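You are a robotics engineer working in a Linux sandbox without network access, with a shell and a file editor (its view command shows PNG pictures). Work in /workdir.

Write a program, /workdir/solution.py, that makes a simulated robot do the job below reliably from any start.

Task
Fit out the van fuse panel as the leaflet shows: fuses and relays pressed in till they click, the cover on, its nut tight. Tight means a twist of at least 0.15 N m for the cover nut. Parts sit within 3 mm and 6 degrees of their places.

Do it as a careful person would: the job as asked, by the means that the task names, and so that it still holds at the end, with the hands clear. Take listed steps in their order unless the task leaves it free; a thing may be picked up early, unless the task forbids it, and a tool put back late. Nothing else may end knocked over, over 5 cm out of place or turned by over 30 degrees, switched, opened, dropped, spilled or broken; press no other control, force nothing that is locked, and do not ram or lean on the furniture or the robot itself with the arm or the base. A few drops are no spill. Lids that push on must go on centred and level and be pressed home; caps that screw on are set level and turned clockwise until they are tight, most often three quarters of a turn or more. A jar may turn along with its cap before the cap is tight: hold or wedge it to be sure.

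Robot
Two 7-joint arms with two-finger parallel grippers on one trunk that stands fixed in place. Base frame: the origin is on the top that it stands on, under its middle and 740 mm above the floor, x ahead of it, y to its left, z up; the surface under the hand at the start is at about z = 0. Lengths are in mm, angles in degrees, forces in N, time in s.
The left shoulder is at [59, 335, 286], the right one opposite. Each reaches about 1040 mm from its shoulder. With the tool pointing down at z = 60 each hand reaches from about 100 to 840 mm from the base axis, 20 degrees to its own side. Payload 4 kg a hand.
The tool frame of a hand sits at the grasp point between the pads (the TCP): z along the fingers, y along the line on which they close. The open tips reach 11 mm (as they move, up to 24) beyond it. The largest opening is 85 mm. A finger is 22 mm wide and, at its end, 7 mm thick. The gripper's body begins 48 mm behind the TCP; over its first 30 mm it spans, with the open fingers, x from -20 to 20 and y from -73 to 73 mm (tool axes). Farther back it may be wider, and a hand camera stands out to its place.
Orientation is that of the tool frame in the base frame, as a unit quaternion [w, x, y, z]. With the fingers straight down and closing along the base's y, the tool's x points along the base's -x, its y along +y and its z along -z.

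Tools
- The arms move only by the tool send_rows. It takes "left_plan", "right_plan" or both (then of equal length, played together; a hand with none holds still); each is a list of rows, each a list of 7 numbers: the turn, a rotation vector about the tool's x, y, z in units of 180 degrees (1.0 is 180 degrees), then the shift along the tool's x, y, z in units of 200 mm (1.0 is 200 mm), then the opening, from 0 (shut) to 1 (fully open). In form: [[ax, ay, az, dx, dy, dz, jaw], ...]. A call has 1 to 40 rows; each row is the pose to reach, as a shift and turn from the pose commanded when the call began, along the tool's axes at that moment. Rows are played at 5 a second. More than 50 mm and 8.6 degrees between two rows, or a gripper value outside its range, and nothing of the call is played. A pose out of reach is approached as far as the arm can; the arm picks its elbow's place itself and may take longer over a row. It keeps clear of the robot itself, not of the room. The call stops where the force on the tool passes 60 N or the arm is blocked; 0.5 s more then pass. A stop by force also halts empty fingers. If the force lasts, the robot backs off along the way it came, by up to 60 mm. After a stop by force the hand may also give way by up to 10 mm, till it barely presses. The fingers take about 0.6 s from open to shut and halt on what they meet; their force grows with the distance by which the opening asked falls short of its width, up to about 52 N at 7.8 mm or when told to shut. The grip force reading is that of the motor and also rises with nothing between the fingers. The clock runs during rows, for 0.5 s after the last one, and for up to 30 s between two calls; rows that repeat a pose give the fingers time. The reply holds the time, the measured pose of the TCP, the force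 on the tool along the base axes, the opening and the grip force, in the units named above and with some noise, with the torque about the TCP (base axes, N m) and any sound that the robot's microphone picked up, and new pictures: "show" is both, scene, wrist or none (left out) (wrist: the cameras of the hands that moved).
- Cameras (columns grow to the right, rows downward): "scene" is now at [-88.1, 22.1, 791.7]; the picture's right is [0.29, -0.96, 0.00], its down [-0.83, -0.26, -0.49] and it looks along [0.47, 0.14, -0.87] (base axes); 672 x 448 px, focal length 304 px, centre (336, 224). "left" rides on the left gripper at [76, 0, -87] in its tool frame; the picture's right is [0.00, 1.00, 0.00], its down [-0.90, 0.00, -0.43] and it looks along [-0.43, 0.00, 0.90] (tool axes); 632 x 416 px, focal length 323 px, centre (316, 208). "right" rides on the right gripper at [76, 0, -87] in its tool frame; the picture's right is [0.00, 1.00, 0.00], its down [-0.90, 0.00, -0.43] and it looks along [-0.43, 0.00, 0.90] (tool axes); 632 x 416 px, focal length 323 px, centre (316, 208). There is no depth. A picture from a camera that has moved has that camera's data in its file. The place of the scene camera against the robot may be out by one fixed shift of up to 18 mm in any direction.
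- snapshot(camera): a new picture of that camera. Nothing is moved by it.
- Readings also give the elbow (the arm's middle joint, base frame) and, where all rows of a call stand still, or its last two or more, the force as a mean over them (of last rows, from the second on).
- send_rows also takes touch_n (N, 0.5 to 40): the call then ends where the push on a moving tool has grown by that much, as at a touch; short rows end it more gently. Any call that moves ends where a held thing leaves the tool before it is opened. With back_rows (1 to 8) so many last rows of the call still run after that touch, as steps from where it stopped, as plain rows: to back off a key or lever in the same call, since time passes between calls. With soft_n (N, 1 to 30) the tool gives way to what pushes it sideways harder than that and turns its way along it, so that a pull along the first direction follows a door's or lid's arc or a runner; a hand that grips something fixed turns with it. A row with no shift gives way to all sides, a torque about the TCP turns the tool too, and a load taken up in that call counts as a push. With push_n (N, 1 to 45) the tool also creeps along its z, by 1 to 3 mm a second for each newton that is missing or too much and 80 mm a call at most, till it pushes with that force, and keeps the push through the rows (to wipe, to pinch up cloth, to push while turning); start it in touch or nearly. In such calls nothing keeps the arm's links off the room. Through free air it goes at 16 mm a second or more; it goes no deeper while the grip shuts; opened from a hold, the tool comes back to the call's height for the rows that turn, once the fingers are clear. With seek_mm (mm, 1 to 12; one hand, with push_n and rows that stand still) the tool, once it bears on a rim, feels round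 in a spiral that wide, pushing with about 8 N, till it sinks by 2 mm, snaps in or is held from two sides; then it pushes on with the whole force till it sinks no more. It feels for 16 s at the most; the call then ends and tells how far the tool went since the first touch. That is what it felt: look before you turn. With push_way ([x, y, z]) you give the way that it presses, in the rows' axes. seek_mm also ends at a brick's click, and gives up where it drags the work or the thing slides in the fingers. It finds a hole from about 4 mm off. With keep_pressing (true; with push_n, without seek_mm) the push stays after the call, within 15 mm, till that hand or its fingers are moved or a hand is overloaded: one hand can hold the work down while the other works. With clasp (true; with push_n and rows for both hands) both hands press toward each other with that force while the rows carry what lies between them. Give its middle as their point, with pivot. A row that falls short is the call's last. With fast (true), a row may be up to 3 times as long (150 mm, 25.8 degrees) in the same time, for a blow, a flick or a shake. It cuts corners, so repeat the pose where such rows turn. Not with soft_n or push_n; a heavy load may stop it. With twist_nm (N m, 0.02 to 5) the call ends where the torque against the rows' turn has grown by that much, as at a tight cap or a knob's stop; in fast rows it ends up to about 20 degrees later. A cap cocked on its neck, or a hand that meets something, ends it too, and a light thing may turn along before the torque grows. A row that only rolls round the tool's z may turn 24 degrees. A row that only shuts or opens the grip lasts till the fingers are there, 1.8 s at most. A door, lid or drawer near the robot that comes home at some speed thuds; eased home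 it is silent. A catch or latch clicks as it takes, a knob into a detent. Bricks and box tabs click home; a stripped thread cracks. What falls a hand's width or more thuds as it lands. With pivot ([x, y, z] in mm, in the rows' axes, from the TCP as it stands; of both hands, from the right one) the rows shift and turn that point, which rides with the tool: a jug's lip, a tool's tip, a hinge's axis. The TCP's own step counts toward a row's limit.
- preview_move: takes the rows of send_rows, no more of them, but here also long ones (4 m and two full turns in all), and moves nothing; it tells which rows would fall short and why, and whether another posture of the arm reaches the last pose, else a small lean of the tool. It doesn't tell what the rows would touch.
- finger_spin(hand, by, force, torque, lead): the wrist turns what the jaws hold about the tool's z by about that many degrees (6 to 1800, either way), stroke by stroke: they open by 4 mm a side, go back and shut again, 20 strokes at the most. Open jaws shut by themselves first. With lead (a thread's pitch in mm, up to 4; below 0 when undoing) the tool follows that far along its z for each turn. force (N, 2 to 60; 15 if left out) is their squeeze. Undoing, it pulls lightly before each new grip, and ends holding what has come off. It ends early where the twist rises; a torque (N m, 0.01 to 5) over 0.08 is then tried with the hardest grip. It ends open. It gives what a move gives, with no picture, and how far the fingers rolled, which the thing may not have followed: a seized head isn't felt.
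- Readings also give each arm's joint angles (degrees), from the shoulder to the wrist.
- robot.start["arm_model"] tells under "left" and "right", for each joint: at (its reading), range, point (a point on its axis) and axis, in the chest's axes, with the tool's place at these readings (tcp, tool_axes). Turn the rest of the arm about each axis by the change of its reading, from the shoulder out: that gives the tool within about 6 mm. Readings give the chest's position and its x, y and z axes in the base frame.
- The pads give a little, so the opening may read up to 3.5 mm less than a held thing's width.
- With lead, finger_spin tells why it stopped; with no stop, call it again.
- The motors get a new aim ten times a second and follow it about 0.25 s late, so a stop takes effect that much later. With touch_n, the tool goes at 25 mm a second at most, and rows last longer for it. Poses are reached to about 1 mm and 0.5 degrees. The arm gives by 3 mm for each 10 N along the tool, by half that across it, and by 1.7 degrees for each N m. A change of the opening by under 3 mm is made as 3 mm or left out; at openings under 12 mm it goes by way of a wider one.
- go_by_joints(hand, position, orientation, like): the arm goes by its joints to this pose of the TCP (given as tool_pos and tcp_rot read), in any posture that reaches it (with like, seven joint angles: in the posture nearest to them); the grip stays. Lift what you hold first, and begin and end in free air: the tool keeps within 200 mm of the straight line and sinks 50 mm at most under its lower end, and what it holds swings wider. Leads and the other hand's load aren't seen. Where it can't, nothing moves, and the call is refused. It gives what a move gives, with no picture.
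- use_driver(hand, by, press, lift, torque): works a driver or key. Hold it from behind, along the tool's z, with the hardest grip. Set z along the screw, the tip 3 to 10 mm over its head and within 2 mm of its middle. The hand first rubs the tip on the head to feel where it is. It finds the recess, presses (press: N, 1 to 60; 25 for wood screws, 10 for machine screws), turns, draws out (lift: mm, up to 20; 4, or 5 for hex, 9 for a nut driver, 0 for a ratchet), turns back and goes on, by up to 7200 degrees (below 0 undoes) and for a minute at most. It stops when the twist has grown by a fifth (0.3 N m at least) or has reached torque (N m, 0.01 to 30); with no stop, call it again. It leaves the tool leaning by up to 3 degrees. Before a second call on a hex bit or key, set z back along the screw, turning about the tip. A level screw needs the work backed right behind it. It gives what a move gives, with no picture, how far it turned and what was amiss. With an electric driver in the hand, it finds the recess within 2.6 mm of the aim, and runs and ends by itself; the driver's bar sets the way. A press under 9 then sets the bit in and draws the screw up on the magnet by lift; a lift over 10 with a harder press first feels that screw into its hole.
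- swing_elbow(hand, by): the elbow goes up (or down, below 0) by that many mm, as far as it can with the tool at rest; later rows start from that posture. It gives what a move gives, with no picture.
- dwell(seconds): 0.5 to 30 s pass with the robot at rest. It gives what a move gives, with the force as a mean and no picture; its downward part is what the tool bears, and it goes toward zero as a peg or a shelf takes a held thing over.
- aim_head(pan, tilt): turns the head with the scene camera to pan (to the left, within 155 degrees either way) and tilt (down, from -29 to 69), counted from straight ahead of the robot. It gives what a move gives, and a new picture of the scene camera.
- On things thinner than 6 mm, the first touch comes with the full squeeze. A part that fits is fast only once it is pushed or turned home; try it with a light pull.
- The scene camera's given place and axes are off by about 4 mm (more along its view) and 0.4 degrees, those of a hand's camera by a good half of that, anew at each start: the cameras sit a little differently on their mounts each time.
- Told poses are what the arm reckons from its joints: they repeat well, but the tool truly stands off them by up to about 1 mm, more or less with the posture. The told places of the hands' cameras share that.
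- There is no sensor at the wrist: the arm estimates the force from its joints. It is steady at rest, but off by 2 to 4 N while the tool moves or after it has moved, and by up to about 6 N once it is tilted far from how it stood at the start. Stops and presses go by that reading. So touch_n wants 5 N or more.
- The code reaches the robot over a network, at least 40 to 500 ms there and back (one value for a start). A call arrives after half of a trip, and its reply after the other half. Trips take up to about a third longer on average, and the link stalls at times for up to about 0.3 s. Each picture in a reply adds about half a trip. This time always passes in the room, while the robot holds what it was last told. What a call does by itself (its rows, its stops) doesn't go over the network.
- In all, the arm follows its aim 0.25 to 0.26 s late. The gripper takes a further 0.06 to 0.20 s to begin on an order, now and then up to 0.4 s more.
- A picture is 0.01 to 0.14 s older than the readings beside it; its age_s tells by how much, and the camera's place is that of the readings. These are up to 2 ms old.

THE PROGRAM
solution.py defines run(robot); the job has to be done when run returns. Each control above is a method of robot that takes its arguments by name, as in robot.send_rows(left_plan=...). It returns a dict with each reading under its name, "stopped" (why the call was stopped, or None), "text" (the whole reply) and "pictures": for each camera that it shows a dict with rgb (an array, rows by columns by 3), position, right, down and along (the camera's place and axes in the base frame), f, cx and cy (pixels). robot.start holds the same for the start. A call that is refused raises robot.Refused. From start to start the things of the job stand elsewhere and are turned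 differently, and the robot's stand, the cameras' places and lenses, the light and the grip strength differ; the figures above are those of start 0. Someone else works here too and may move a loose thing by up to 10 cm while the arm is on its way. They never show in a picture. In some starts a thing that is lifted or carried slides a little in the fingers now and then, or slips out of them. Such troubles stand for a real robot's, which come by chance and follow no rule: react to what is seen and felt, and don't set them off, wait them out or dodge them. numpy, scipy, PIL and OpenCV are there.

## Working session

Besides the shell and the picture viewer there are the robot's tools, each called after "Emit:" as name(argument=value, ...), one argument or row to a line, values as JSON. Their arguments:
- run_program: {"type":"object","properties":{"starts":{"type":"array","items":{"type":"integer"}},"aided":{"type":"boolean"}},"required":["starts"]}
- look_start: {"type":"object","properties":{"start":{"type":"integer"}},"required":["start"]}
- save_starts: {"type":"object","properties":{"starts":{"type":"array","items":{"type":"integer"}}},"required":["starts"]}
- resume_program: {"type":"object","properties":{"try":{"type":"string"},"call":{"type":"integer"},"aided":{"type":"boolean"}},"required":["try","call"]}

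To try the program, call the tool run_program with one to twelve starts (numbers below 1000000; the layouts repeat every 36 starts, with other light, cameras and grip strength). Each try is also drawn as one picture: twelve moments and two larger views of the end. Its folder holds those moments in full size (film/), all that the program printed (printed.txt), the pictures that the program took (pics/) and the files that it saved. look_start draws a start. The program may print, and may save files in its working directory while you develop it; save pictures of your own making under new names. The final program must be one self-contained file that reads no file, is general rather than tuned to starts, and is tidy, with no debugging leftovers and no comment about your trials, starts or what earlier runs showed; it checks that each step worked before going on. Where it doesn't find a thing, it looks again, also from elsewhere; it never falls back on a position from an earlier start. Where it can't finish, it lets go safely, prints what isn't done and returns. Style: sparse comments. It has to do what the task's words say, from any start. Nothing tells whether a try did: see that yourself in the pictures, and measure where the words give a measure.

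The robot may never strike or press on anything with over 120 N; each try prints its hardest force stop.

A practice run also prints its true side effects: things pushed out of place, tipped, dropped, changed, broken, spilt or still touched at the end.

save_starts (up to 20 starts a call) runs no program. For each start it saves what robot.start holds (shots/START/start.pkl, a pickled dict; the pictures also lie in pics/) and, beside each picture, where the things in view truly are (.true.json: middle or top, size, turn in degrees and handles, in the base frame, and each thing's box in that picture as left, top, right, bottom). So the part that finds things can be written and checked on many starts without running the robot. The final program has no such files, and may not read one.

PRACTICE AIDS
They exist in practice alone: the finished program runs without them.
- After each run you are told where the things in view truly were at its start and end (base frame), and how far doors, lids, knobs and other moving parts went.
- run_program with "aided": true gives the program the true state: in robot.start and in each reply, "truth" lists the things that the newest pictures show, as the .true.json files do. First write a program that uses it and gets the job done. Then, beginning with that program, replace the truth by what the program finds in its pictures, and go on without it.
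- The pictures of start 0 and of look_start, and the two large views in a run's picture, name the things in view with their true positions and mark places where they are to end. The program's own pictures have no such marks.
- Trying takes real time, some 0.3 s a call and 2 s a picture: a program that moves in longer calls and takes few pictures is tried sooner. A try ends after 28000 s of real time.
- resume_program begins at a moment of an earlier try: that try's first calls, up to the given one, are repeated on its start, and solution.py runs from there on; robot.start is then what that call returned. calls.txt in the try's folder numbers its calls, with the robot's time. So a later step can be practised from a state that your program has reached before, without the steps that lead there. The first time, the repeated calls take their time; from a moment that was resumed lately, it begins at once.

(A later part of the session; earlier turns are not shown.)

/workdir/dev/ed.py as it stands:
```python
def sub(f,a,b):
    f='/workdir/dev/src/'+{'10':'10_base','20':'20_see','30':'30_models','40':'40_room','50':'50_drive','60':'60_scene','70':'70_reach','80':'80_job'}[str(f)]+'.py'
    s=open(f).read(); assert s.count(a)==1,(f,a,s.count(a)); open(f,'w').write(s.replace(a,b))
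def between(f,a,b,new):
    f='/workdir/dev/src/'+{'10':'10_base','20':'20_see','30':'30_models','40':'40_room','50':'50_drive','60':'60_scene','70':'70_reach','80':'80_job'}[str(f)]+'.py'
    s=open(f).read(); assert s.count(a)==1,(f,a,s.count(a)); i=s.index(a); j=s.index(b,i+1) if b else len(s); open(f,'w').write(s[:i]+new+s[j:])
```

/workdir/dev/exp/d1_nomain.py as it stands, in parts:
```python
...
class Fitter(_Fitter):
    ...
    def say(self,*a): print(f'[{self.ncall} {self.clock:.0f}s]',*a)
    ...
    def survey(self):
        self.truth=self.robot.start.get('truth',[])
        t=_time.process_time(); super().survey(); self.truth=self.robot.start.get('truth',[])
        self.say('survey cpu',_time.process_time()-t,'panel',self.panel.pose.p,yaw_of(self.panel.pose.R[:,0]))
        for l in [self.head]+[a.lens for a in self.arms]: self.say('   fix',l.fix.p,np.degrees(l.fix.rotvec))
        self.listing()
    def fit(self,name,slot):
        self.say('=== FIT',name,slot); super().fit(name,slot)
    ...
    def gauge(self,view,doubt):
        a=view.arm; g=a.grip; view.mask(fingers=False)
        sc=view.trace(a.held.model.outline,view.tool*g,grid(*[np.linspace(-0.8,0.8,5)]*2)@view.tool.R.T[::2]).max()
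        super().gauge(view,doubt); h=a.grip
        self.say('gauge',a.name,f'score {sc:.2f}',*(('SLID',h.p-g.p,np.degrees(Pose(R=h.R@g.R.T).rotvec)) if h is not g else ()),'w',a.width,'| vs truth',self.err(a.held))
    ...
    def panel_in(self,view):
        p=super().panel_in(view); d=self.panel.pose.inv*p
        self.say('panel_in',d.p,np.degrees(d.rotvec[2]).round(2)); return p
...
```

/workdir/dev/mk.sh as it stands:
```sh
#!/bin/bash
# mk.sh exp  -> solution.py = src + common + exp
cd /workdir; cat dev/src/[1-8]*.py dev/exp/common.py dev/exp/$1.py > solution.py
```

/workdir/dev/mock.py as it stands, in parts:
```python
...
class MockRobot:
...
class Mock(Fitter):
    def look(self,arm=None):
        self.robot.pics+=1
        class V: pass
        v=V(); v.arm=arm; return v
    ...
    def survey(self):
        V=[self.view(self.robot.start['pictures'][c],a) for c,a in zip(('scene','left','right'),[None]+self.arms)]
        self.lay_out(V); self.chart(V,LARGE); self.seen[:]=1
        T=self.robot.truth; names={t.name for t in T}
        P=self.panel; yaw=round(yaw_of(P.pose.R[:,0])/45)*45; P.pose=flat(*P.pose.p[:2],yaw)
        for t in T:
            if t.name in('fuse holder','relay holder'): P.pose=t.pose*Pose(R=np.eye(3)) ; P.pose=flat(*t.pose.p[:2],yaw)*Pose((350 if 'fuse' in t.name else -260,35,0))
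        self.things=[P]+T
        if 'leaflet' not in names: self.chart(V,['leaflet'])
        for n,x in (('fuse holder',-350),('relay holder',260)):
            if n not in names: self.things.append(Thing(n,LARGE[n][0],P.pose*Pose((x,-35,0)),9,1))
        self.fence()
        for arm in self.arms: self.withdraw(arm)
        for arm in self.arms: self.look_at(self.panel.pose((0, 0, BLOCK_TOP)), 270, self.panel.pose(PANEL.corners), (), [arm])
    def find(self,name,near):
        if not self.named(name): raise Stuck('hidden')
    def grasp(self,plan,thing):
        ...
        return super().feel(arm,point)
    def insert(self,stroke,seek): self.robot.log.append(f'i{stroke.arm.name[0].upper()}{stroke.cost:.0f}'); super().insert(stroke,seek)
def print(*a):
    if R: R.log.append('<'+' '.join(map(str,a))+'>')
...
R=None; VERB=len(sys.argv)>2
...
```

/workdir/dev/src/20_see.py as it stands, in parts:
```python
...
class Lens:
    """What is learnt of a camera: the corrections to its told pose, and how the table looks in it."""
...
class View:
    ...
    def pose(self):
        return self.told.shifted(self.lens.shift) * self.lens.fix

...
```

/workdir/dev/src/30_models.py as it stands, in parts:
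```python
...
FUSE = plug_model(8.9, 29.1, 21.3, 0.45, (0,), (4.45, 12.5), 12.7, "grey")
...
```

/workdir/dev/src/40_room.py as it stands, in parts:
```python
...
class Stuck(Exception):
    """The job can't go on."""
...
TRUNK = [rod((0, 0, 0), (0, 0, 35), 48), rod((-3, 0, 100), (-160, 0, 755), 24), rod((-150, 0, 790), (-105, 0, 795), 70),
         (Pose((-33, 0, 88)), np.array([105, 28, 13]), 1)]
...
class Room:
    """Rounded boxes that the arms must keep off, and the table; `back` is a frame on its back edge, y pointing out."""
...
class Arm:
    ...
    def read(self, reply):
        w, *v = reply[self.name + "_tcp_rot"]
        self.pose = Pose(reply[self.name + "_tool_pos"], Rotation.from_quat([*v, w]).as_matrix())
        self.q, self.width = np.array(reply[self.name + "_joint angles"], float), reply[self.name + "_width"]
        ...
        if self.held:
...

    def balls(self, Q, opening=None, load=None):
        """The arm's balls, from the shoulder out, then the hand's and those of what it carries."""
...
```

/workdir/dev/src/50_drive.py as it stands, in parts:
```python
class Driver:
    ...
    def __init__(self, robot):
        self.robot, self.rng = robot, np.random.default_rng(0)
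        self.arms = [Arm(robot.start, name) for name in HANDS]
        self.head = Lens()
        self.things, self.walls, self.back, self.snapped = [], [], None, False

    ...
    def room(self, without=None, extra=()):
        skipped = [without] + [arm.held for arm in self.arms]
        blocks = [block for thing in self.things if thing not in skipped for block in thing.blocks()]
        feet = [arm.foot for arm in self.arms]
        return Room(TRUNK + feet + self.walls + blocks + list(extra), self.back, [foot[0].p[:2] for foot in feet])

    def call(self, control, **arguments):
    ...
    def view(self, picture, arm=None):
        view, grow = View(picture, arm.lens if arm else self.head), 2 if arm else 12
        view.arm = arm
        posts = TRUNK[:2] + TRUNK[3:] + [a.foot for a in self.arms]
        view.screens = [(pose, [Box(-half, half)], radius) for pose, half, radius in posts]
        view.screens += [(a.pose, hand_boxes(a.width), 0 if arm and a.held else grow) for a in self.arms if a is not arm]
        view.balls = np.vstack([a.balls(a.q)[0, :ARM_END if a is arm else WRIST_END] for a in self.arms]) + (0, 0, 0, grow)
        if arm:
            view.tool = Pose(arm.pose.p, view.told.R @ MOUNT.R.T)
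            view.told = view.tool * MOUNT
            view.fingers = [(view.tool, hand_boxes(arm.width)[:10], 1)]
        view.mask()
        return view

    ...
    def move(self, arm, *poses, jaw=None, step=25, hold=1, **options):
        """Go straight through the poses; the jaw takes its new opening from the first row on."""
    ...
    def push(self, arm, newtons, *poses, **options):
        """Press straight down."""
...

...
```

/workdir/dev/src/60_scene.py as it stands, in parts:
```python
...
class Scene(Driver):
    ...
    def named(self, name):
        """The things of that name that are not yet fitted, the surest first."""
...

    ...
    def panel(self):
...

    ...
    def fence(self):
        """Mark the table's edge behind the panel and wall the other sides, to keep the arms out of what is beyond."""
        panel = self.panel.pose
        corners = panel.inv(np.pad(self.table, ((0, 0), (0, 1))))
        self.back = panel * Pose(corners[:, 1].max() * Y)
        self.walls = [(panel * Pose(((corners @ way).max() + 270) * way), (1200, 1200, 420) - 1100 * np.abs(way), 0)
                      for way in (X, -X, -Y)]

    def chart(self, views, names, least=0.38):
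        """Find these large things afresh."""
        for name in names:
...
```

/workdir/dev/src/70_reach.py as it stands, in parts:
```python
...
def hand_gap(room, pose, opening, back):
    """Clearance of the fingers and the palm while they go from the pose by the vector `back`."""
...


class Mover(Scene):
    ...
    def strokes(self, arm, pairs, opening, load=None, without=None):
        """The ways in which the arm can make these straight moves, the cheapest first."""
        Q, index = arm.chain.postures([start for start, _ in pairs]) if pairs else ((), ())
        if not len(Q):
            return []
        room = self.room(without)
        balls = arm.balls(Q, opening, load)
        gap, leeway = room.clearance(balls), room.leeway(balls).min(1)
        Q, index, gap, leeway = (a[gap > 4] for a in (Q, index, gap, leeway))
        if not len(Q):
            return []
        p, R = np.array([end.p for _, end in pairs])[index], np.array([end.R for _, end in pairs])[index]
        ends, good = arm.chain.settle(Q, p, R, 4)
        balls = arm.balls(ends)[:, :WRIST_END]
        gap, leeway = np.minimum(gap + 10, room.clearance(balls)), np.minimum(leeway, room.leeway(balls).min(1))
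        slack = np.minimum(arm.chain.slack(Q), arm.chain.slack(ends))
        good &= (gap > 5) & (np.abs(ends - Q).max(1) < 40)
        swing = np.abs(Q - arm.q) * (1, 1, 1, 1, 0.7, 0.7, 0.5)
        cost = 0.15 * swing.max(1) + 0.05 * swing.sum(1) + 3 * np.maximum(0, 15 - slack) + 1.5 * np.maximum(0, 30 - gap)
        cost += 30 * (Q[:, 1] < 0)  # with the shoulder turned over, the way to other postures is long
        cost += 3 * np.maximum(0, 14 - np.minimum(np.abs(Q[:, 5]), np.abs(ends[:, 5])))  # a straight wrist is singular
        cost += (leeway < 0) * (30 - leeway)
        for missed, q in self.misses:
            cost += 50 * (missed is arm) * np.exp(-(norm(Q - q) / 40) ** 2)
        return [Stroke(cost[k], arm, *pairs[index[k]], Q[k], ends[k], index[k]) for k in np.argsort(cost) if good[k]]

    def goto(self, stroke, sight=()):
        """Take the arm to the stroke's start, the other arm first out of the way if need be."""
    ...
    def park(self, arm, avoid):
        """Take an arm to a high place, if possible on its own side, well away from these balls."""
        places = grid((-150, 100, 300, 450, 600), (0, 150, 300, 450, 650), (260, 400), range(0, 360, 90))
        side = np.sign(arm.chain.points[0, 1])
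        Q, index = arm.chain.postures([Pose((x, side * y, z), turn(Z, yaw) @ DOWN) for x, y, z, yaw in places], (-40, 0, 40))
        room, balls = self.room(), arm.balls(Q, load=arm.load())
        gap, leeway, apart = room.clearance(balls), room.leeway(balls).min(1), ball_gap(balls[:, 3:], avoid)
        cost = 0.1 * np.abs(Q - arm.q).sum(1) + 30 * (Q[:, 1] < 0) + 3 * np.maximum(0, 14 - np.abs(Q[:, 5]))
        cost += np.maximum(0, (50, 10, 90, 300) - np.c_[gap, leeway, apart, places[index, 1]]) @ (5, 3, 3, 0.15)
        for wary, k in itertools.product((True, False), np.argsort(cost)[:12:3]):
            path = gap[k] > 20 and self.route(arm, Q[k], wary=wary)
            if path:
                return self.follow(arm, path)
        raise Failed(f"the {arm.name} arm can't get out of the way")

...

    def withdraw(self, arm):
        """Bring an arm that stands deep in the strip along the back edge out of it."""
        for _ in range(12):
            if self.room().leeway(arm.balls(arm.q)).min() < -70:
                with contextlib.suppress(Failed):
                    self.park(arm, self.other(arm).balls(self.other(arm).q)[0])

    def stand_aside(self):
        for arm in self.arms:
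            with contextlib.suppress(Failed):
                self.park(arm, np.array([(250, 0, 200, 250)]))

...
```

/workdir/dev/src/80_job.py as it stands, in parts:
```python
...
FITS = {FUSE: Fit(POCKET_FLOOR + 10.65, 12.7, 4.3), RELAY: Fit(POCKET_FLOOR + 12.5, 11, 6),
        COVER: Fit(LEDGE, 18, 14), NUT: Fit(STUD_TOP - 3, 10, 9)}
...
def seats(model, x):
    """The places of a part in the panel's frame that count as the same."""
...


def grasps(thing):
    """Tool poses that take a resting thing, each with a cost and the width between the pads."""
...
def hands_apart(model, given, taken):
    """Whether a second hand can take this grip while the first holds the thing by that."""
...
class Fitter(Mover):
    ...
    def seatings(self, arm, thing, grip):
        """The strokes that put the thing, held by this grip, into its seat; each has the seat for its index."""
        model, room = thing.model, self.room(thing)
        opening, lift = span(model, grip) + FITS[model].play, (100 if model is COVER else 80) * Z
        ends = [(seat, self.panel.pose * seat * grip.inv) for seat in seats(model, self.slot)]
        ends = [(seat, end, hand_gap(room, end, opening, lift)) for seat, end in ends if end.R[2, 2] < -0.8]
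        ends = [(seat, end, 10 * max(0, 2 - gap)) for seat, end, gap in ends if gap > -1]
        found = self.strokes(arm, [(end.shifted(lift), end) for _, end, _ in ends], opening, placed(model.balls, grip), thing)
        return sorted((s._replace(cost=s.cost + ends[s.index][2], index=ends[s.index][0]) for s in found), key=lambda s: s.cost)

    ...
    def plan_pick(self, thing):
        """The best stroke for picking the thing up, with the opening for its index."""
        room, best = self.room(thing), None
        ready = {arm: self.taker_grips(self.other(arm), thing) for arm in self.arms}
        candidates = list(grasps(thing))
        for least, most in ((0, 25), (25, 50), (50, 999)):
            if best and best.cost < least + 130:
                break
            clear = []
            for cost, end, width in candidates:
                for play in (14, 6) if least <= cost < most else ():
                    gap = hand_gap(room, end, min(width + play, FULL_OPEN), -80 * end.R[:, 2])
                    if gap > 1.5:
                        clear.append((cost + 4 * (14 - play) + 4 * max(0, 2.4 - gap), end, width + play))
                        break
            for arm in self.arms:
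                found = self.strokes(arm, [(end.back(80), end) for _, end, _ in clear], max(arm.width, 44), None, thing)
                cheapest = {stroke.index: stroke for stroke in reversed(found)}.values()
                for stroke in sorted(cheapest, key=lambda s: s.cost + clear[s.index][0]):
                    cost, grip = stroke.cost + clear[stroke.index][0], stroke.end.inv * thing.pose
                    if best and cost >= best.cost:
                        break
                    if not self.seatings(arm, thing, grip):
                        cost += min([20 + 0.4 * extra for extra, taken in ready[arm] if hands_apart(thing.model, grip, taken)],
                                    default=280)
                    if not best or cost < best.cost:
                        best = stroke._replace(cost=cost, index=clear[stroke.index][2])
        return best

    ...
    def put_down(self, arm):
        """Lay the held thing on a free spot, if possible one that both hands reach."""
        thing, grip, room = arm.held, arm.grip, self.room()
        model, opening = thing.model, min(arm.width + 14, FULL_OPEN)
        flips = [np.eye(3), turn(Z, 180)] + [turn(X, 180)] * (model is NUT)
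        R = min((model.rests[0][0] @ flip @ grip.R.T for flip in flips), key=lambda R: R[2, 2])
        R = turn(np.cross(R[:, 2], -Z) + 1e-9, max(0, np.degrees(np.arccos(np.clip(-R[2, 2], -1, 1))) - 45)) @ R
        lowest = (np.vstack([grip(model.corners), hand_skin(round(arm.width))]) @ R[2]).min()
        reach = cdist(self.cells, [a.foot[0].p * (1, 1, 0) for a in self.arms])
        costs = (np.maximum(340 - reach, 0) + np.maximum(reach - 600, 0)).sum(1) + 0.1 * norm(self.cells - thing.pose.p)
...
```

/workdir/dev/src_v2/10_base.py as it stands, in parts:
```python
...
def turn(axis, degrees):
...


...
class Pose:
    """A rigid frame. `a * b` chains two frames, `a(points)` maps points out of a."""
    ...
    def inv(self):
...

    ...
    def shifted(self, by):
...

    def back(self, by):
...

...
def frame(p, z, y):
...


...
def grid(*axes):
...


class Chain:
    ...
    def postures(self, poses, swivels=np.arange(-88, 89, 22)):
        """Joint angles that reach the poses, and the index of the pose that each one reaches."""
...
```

View /workdir/view/a.png

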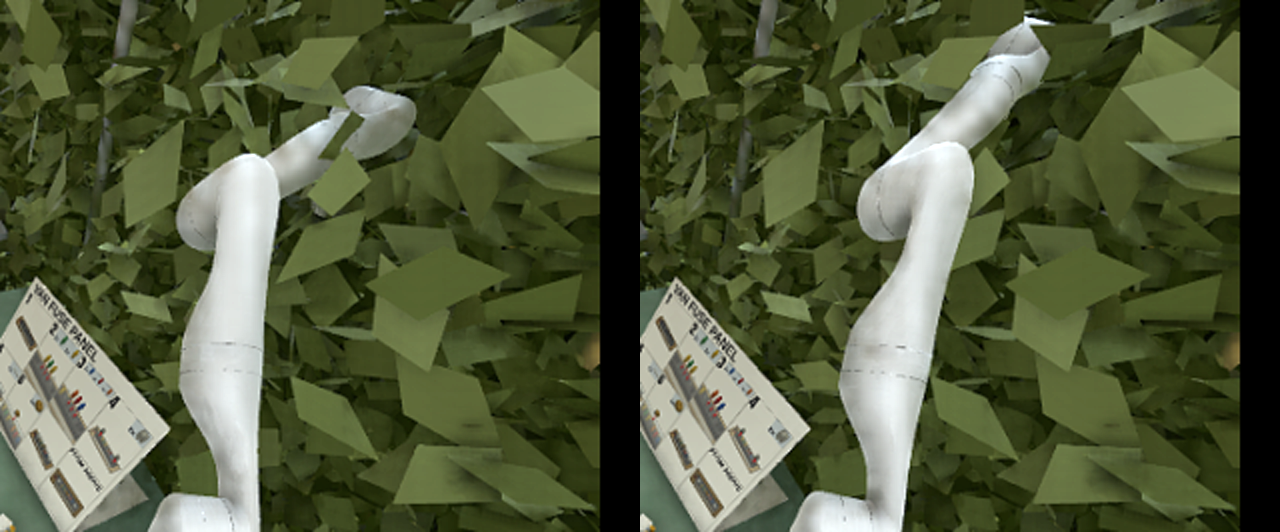

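```bash
cd /workdir/dev && export OMP_NUM_THREADS=1 OPENBLAS_NUM_THREADS=1 && python3 - <<'E'
from ed import *
between(70,'    def withdraw(self','    def stand_aside','')
sub(70,'''            for arm in self.arms:
                self.withdraw(arm)
            for arm in self.arms:
                views += self.look_over''','''            for arm in self.free:
                views += self.look_over''')
sub(60,'''                      for way in (X, -X, -Y)]
''','''                      for way in (X, -X, -Y)]
        # A hand that stands out there might be caught in something: it stays at rest.
        self.free = [arm for arm in self.arms if self.back.inv(arm.pose.p)[1] < 50] or self.arms
''')
sub(50,'''        self.head = Lens()
''','''        self.free, self.head = self.arms, Lens()
''')
sub(50,'''        return Room(TRUNK + feet + self.walls + blocks + list(extra), self.back, [foot[0].p[:2] for foot in feet])
''','''        blocks += [(Pose(ball[:3]), np.zeros(3), ball[3]) for arm in self.arms if arm not in self.free for ball in arm.balls(arm.q)[0]]
        return Room(TRUNK + feet + self.walls + blocks + list(extra), self.back, [foot[0].p[:2] for foot in feet])
''')
sub(70,'''arm.chain.postures([start for start, _ in pairs]) if pairs else ((), ())''','''arm.chain.postures([start for start, _ in pairs]) if pairs and arm in self.free else ((), ())''')
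sub(70,'''        places = grid((-150''','''        if arm not in self.free:
            return
        places = grid((-150''')
sub(80,'''if end.R[2, 2] < -0.8]
        ends = [(seat, end, 10 * max(0, 2 - gap)) for''','''if end.R[2, 2] < -0.66]
        ends = [(seat, end, 10 * max(0, 2 - gap) + 100 * (end.R[2, 2] > -0.8)) for''')
sub(80,'''                    if not self.seatings(arm, thing, grip):
                        cost += min([20 + 0.4 * extra for extra, taken in ready[arm] if hands_apart(thing.model, grip, taken)],
                                    default=280)
''','''                    ways = [0.4 * max(0, way.cost - 50) + 80 * (way.end.R[2, 2] > -0.8) for way in self.seatings(arm, thing, grip)]
                    cost += min(ways or [20 + 0.4 * extra for extra, taken in ready[arm] if hands_apart(thing.model, grip, taken)],
                                default=280)
''')
sub(80,'''for a in self.arms])
        costs = (np''','''for a in self.free])
        costs = (np''')
sub(80,'''if possible one that both hands reach''','''if possible one that the hands reach well''')
s=open('mock.py').read()
s=s.replace("        for arm in self.arms: self.withdraw(arm)\n","").replace("for arm in self.arms: self.look_at","for arm in self.free: self.look_at")
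s=s.replace("{stroke.cost:.0f}'); super().insert","{stroke.cost:.0f}/t{np.degrees(np.arccos(-stroke.end.R[2,2].clip(-1,1))):.0f}'); super().insert")
open('mock.py','w').write(s)
E
python3 mock.py '[32,22]' | cut -c1-900
cat > exp/e9_body.py <<'E'

class F2(Fitter):
    def insert(self,stroke,troubles):
        arm,thing=stroke.arm,stroke.arm.held; fit=FITS[thing.model]
        self.goto(stroke); view=self.look(arm); seat=self.panel_in(view)*stroke.index; self.gauge(view,False)
        home=seat*arm.grip.inv
        self.say('home',home.p,arm.name,arm.q)
        def st(tag):
            print('      >>',tag,'rel',arm.pose.p-home.p,'F',arm.force,'rot',np.degrees(Pose(R=arm.pose.R@home.R.T).rotvec),self.snapped)
        def start(off=(0,0,0)):
            self.move(arm,home.shifted(np.array(off)+(fit.rim+9)*Z),step=8); self.snapped=False; st('hover')
            self.move(arm,home.shifted(np.array(off)),step=2,touch_n=7); st('touch')
        def out():
            self.push(arm,3,hold=6); st('eased')
            self.move(arm,arm.pose.shifted(40*Z),step=2); st('out')
        def circle(r,n=12): return [arm.aim.shifted(r*np.array([np.cos(a),np.sin(a),0])) for a in np.arange(n+1)*2*np.pi/n]+[arm.aim]
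        for o in ({'soft_n':2},{},{'soft_n':4},{}):
            print('==',o); start(); self.push(arm,20,hold=7); st('20')
            for f in (26,30,33,36,40,45):
                if not self.snapped: self.push(arm,f,hold=9,**o); st(f)
            out()
        raise Stuck('end')
def run(robot):
    D=F2(robot); D.survey()
    try: D.fit('relay',112)
    except Stuck: pass
E
cat exp/d1_nomain.py exp/e9_body.py > exp/e9.py && ./mk.sh e9
```

```text
32 cpu 348s sim 1587s calls 915 pics 176 exposed 0 deep (0,) | yel L280/t0/w14 PUT L301/t30/w14 PUT L283/t0/w14 PUT L280/t0/w14 PUT L280/t0/w14 PUT L280/t0/w14 PUT L280/t0/w14 PUT L280/t0/w14 PUT L280/t0/w14 PUT L280/t0/w14 PUT L280/t0/w14 PUT L280/t0/w14 PUT L280/t0/w14 PUT L280/t0/w14 PUT L280/t0/w14 PUT L280/t0/w14 PUT L280/t0/w14 PUT L280/t0/w14 PUT L280/t0/w14 PUT L280/t0/w14 PUT STUCK(the yellow fuse couldn't be fitted) | gre L181/t45/w14 iL143/t45 | yel L280/t0/w14 PUT L280/t0/w14 PUT L280/t0/w14 PUT L280/t0/w14 PUT L280/t0/w14 PUT L280/t0/w14 PUT L280/t0/w14 PUT L280/t0/w14 PUT L280/t0/w14 PUT L280/t0/w14 PUT L280/t0/w14 PUT L280/t0/w14 PUT L280/t0/w14 PUT L280/t0/w14 PUT L280/t0/w14 PUT L280/t0/w14 PUT L280/t0/w14 PUT L280/t0/w14 PUT L280/t0/w14 PUT L280/t0/w14 PUT STUCK(the yellow fuse couldn't be fitted) | ora L183/t45/w14 iL150/t45 | red L290/t15/w14 PUT L192/t45/w14 iL143/t4
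22 cpu 42s sim 602s calls 360 pics 32 exposed 63 deep (-88, 'l', 19, array([-205.,  404.,  381.]), 0) p | yel L0/t0/w14 iL32/t0 p | gre p R29/t0/w14 m150 iL16/t0 p | yel p R30/t0/w14 m150 iL24/t0 p | ora p R29/t0/w14 m150 iL25/t0 p | red p R33/t0/w14 m150 iL25/t15 p | blu p R50/t0/w14 m150 iL61/t15 p | rel p R40/t15/w14 m150 iL19/t0 | rel p L321/t15/w14 PUT p L58/t15/w14 m150 iR51/t30 | cov p L10/t15/w14 iL10/t15 | nut L10/t15/w14 iL14/t15 p sweep150 p p p
```

Emit:
run_program(
  starts=[1],
)

```text
start 1: the program ran to its end; ended at 250 s after 93 calls; force stops 0; side effects: fp relay0 is still touched; picture: runs/030_start1/film.png
truly, at the start (base frame, mm): fuse cover middle [329.0, -279.0, 18.0], turned -91.0 degrees; yellow fuse middle [327.0, -82.0, 5.0], turned -147.0 degrees; green fuse middle [316.0, 183.0, 5.0], turned 134.0 degrees; orange fuse middle [294.0, 277.0, 5.0], turned 33.0 degrees; red fuse middle [348.0, -1.0, 5.0], turned 127.0 degrees; blue fuse middle [237.0, 192.0, 5.0], turned 70.0 degrees; plug-in relay middle [265.0, -191.0, 18.0], turned 1.0 degrees; plug-in relay middle [250.0, -368.0, 14.0], turned 32.0 degrees; cover nut middle [75.0, 254.0, 7.0], turned -40.0 degrees; leaflet middle [536.0, -124.0, 133.0], turned -99.0 degrees; brown fuse middle [160.0, 200.0, 20.0], turned -90.0 degrees; fuse holder middle [160.0, 200.0, 8.0], turned -90.0 degrees; relay holder middle [160.0, -410.0, 8.0], turned -90.0 degrees
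truly, at the end (base frame, mm): fuse cover middle [329.0, -279.0, 18.0], turned -91.0 degrees; yellow fuse middle [327.0, -82.0, 5.0], turned -147.0 degrees; green fuse middle [316.0, 183.0, 5.0], turned 134.0 degrees; yellow fuse middle [85.0, 2.0, 5.0], turned 158.0 degrees; orange fuse middle [294.0, 277.0, 5.0], turned 33.0 degrees; red fuse middle [348.0, -1.0, 5.0], turned 127.0 degrees; blue fuse middle [237.0, 192.0, 5.0], turned 70.0 degrees; plug-in relay middle [194.0, -261.0, 39.0], turned 90.0 degrees; plug-in relay middle [250.0, -368.0, 14.0], turned 32.0 degrees; cover nut middle [75.0, 254.0, 7.0], turned -40.0 degrees; relay holder middle [160.0, -410.0, 8.0], turned -90.0 degrees; leaflet middle [536.0, -124.0, 133.0], turned -99.0 degrees
3s]    . send_rows left {'push_n': 40, 'soft_n': 4} p [ 193.6 -261.2   68.2] F [-2.   3.5 40.8] w 28.1 | 
      >> 40 rel [0.38 1.71 1.66] F [-2.   3.5 40.8] rot [-1.73 -0.16  0.05] False
[80 215s]    . send_rows left {'push_n': 45, 'soft_n': 4} p [ 193.2 -261.4   67.7] F [-1.5  3.2 44.7] w 28.1 | 
      >> 45 rel [-0.02  1.51  1.16] F [-1.5  3.2 44.7] rot [-1.84 -0.27  0.05] False
[81 217s]    . send_rows left {'push_n': 3} p [ 193.2 -261.3   67.7] F [  1.  -12.7   2.8] w 28.1 | 
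      >> eased rel [-0.02  1.61  1.16] F [  1.  -12.7   2.8] rot [-1.84 -0.27  0.05] False
      >> out rel [0.68 3.01 3.36] F [  5.1 -26.  -31.2] rot [-1.16  0.64  0.05] False
== {}
      >> hover rel [0.48 2.61 3.76] F [  3.8 -17.2 -22.5] rot [-0.13  0.41  0.05] False
[84 226s]    . send_rows left {'touch_n': 7} p [ 193.5 -260.6   70.3] F [-0.5  1.5  0.5] w 28.3 | stopped in row 8 (left hand): touch
      >> touch rel [0.28 2.31 3.76] F [-0.5  1.5  0.5] rot [-0.13  0.41  0.05] False
[85 228s]    . send_rows left {'push_n': 20} p [ 193.5 -260.8   70.2] F [-1.7  9.  19.3] w 28.3 | 
      >> 20 rel [0.28 2.11 3.66] F [-1.7  9.  19.3] rot [0.1  0.41 0.05] False
[86 230s]    . send_rows left {'push_n': 26} p [ 193.6 -261.1   69.9] F [-2.3 10.5 26.5] w 28.1 | 
      >> 26 rel [0.38 1.81 3.36] F [-2.3 10.5 26.5] rot [-0.01  0.41  0.05] False
[87 233s]    . send_rows left {'push_n': 30} p [ 193.7 -261.6   68.7] F [-2.8 12.  30.8] w 28.1 | 
      >> 30 rel [0.48 1.31 2.16] F [-2.8 12.  30.8] rot [0.1  0.3  0.05] False
[88 236s]    . send_rows left {'push_n': 33} p [ 193.7 -262.1   68.3] F [-3.2 12.9 34. ] w 28.1 | 
      >> 33 rel [0.48 0.81 1.76] F [-3.2 12.9 34. ] rot [0.1  0.3  0.05] False
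[89 238s]    . send_rows left {'push_n': 36} p [ 193.6 -262.2   68.1] F [-3.6 12.8 35.5] w 28.1 | 
      >> 36 rel [0.38 0.71 1.56] F [-3.6 12.8 35.5] rot [-0.01  0.3   0.05] False
[90 241s]    . send_rows left {'push_n': 40} p [ 193.5 -262.2   68.1] F [-4.2 15.  40.2] w 28.1 | 
      >> 40 rel [0.28 0.71 1.56] F [-4.2 15.  40.2] rot [-0.13  0.18  0.05] False
[91 243s]    . send_rows left {'push_n': 45} p [ 193.5 -262.2   68. ] F [-4.7 17.1 44.8] w 28.1 | 
      >> 45 rel [0.28 0.71 1.46] F [-4.7 17.1 44.8] rot [-0.24  0.07  0.05] False
[92 245s]    . send_rows left {'push_n': 3} p [ 193.5 -262.1   68. ] F [-1.4 -0.8  2.1] w 28.1 | 
      >> eased rel [0.28 0.81 1.46] F [-1.4 -0.8  2.1] rot [-0.24  0.18  0.05] False
      >> out rel [0.48 2.51 4.26] F [  5.1 -23.2 -29.5] rot [0.1  0.76 0.05] False
```

```bash
cd /workdir; grep -E ">>|==|left the|stopped \(" runs/030_start1/printed.txt | cut -c1-130; grep -c "hardest" runs/030_start1/printed.txt
```

```text
[19 56s] === FIT relay 112
== {'soft_n': 2}
      >> hover rel [-0.52  0.21 19.76] F [-1.5  0.7 -0.1] rot [-0.01  0.18  0.16] False
      >> touch rel [-0.22  0.61  9.86] F [-1.6  0.5  0.4] rot [0.1  0.18 0.16] False
      >> 20 rel [0.08 0.11 7.06] F [-2.6  8.1 19.5] rot [0.22 0.07 0.16] False
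      >> 26 rel [-1.52  1.41  5.96] F [-4.3  3.7 25. ] rot [-1.27 -1.76  0.28] False
      >> 30 rel [-1.62  1.71  5.76] F [-2.2  1.2 29.7] rot [-1.62 -1.99  0.28] False
      >> 33 rel [-1.42  1.81  5.46] F [-2.1  0.6 32.6] rot [-1.73 -1.88  0.16] False
      >> 36 rel [-1.42  1.91  5.46] F [-1.5  0.  36.5] rot [-1.85 -1.76  0.16] False
      >> 40 rel [-1.42  2.31  5.36] F [-2.1  0.5 40.3] rot [-1.96 -1.76  0.16] False
      >> 45 rel [-0.92  1.61  0.86] F [-1.5  0.  45.6] rot [-2.42 -2.22  0.39] True
      >> eased rel [-0.82  1.81  0.86] F [  2.  -17.7   1.3] rot [-2.42 -2.11  0.39] True
      >> out rel [-1.12  3.11  3.06] F [  6.7 -27.1 -31.5] rot [-1.5  -1.88  0.28] True
== {}
      >> hover rel [0.28 2.31 3.76] F [  4.3 -21.3 -23.2] rot [ 0.22 -0.27  0.28] False
      >> touch rel [0.28 2.31 3.76] F [-0.8  0.2 -1.1] rot [ 0.1  -0.27  0.16] False
      >> 20 rel [0.28 2.01 3.76] F [-1.9  8.4 19.7] rot [ 0.33 -0.27  0.16] False
      >> 26 rel [0.18 1.61 3.66] F [-2.3  9.3 25.2] rot [ 0.22 -0.39  0.16] False
      >> 30 rel [0.28 0.91 2.06] F [-2.7 10.8 30. ] rot [ 0.22 -0.39  0.16] False
      >> 33 rel [0.28 0.51 1.66] F [-2.8 11.6 32.7] rot [ 0.33 -0.39  0.16] False
      >> 36 rel [0.18 0.61 1.56] F [-3.5 12.5 35.8] rot [ 0.1  -0.5   0.05] False
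      >> 40 rel [0.08 0.61 1.56] F [-3.8 14.4 39.1] rot [-0.01 -0.62  0.05] False
      >> 45 rel [-0.02  0.61  1.46] F [-4.3 16.8 43.7] rot [-0.01 -0.73  0.05] False
      >> eased rel [0.08 0.71 1.46] F [-1.4  0.3  3.4] rot [-0.13 -0.62  0.05] False
      >> out rel [0.28 2.41 4.66] F [  5.2 -22.8 -30.6] rot [0.22 0.07 0.16] False
== {'soft_n': 4}
      >> hover rel [0.28 2.31 4.76] F [  1.   -7.8 -21.2] rot [0.22 0.18 0.16] False
      >> touch rel [0.28 2.21 4.76] F [-0.4  0.6 -1. ] rot [0.45 0.07 0.16] False
      >> 20 rel [0.38 1.61 4.46] F [-1.7 10.8 20.2] rot [0.56 0.07 0.05] False
      >> 26 rel [0.38 2.91 4.16] F [-1.1  5.1 26.3] rot [-0.93  0.3   0.05] False
      >> 30 rel [0.18 2.61 2.76] F [-0.7  3.3 28.6] rot [-1.27  0.18  0.05] False
      >> 33 rel [0.18 2.51 2.56] F [-1.3  2.8 32.5] rot [-1.39  0.07  0.05] False
      >> 36 rel [0.38 2.01 2.06] F [-1.5  2.4 35.2] rot [-1.5  -0.04  0.05] False
      >> 40 rel [0.38 1.71 1.66] F [-2.   3.5 40.8] rot [-1.73 -0.16  0.05] False
      >> 45 rel [-0.02  1.51  1.16] F [-1.5  3.2 44.7] rot [-1.84 -0.27  0.05] False
      >> eased rel [-0.02  1.61  1.16] F [  1.  -12.7   2.8] rot [-1.84 -0.27  0.05] False
      >> out rel [0.68 3.01 3.36] F [  5.1 -26.  -31.2] rot [-1.16  0.64  0.05] False
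== {}
      >> hover rel [0.48 2.61 3.76] F [  3.8 -17.2 -22.5] rot [-0.13  0.41  0.05] False
      >> touch rel [0.28 2.31 3.76] F [-0.5  1.5  0.5] rot [-0.13  0.41  0.05] False
      >> 20 rel [0.28 2.11 3.66] F [-1.7  9.  19.3] rot [0.1  0.41 0.05] False
      >> 26 rel [0.38 1.81 3.36] F [-2.3 10.5 26.5] rot [-0.01  0.41  0.05] False
      >> 30 rel [0.48 1.31 2.16] F [-2.8 12.  30.8] rot [0.1  0.3  0.05] False
      >> 33 rel [0.48 0.81 1.76] F [-3.2 12.9 34. ] rot [0.1  0.3  0.05] False
      >> 36 rel [0.38 0.71 1.56] F [-3.6 12.8 35.5] rot [-0.01  0.3   0.05] False
      >> 40 rel [0.28 0.71 1.56] F [-4.2 15.  40.2] rot [-0.13  0.18  0.05] False
      >> 45 rel [0.28 0.71 1.46] F [-4.7 17.1 44.8] rot [-0.24  0.07  0.05] False
      >> eased rel [0.28 0.81 1.46] F [-1.4 -0.8  2.1] rot [-0.24  0.18  0.05] False
      >> out rel [0.48 2.51 4.26] F [  5.1 -23.2 -29.5] rot [0.1  0.76 0.05] False
0
```

```bash
cd /workdir/dev && export OMP_NUM_THREADS=1 OPENBLAS_NUM_THREADS=1 && cat > c22.py <<'E'
import mock
from mock import *
R=MockRobot(32); F=Mock(R); R.F=F; mock.R=R; F.survey(); L=F.arms[0]
t=F.named('yellow fuse')[1]
for slot in (-72,-24,24,72):
  F.slot=slot
  out=[]
  for yaw in range(0,360,45):
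    d=turn(Z,yaw)@X; t.pose=frame((450,300,4.45),d,np.cross(d,Z)); t0=time.time(); p=F.plan_pick(t); out.append((yaw,round(p.cost),round(time.time()-t0,1)))
  builtins.print(slot,out)
  g=[g for c,g,w in grasps(t) if abs(g.R[2,2]+0.707)<0.01 and g.R[:,2]@t.pose.R[:,2]<0 and g.R[2,0]>0][0]
  grip=g.inv*t.pose; room=F.room(t)
  for seat in seats(FUSE,slot):
    end=F.panel.pose*seat*grip.inv
    builtins.print('   ',end.p,end.R[:,2],hand_gap(room,end,33.4,80*Z),len(L.chain.postures([end])[0]),len(F.strokes(L,[(end.shifted(80*Z),end)],33,None,t)))
E
python3 c22.py
```

```text
-72 [(0, 252, 1.3), (45, 227, 1.4), (90, 293, 1.2), (135, 293, 1.3), (180, 293, 1.1), (225, 230, 1.4), (270, 198, 1.6), (315, 207, 1.4)]
    [355.62  60.71  49.75] [ 0.71  0.   -0.71] -3.220882686618001 25 0
    [398.04  60.71  49.75] [-0.71  0.   -0.71] -3.220882686618001 14 12
-24 [(0, 257, 1.3), (45, 232, 1.3), (90, 293, 1.1), (135, 293, 1.3), (180, 293, 1.1), (225, 236, 1.4), (270, 204, 1.2), (315, 213, 1.3)]
    [307.62  60.71  49.75] [ 0.71  0.   -0.71] -3.220882686618001 21 0
    [350.04  60.71  49.75] [-0.71  0.   -0.71] -3.220882686618001 15 14
24 [(0, 256, 1.3), (45, 231, 1.3), (90, 293, 1.1), (135, 293, 1.3), (180, 293, 1.2), (225, 235, 1.4), (270, 202, 1.5), (315, 211, 1.3)]
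    [259.62  60.71  49.75] [ 0.71  0.   -0.71] -3.220882686618001 19 7
    [302.04  60.71  49.75] [-0.71  0.   -0.71] -3.220882686618001 20 0
72 [(0, 255, 1.3), (45, 230, 1.5), (90, 293, 1.6), (135, 293, 1.3), (180, 293, 1.1), (225, 234, 1.3), (270, 202, 1.3), (315, 211, 1.4)]
    [211.62  60.71  49.75] [ 0.71  0.   -0.71] -3.220882686618001 25 0
    [254.04  60.71  49.75] [-0.71  0.   -0.71] -3.220882686618001 20 0
```

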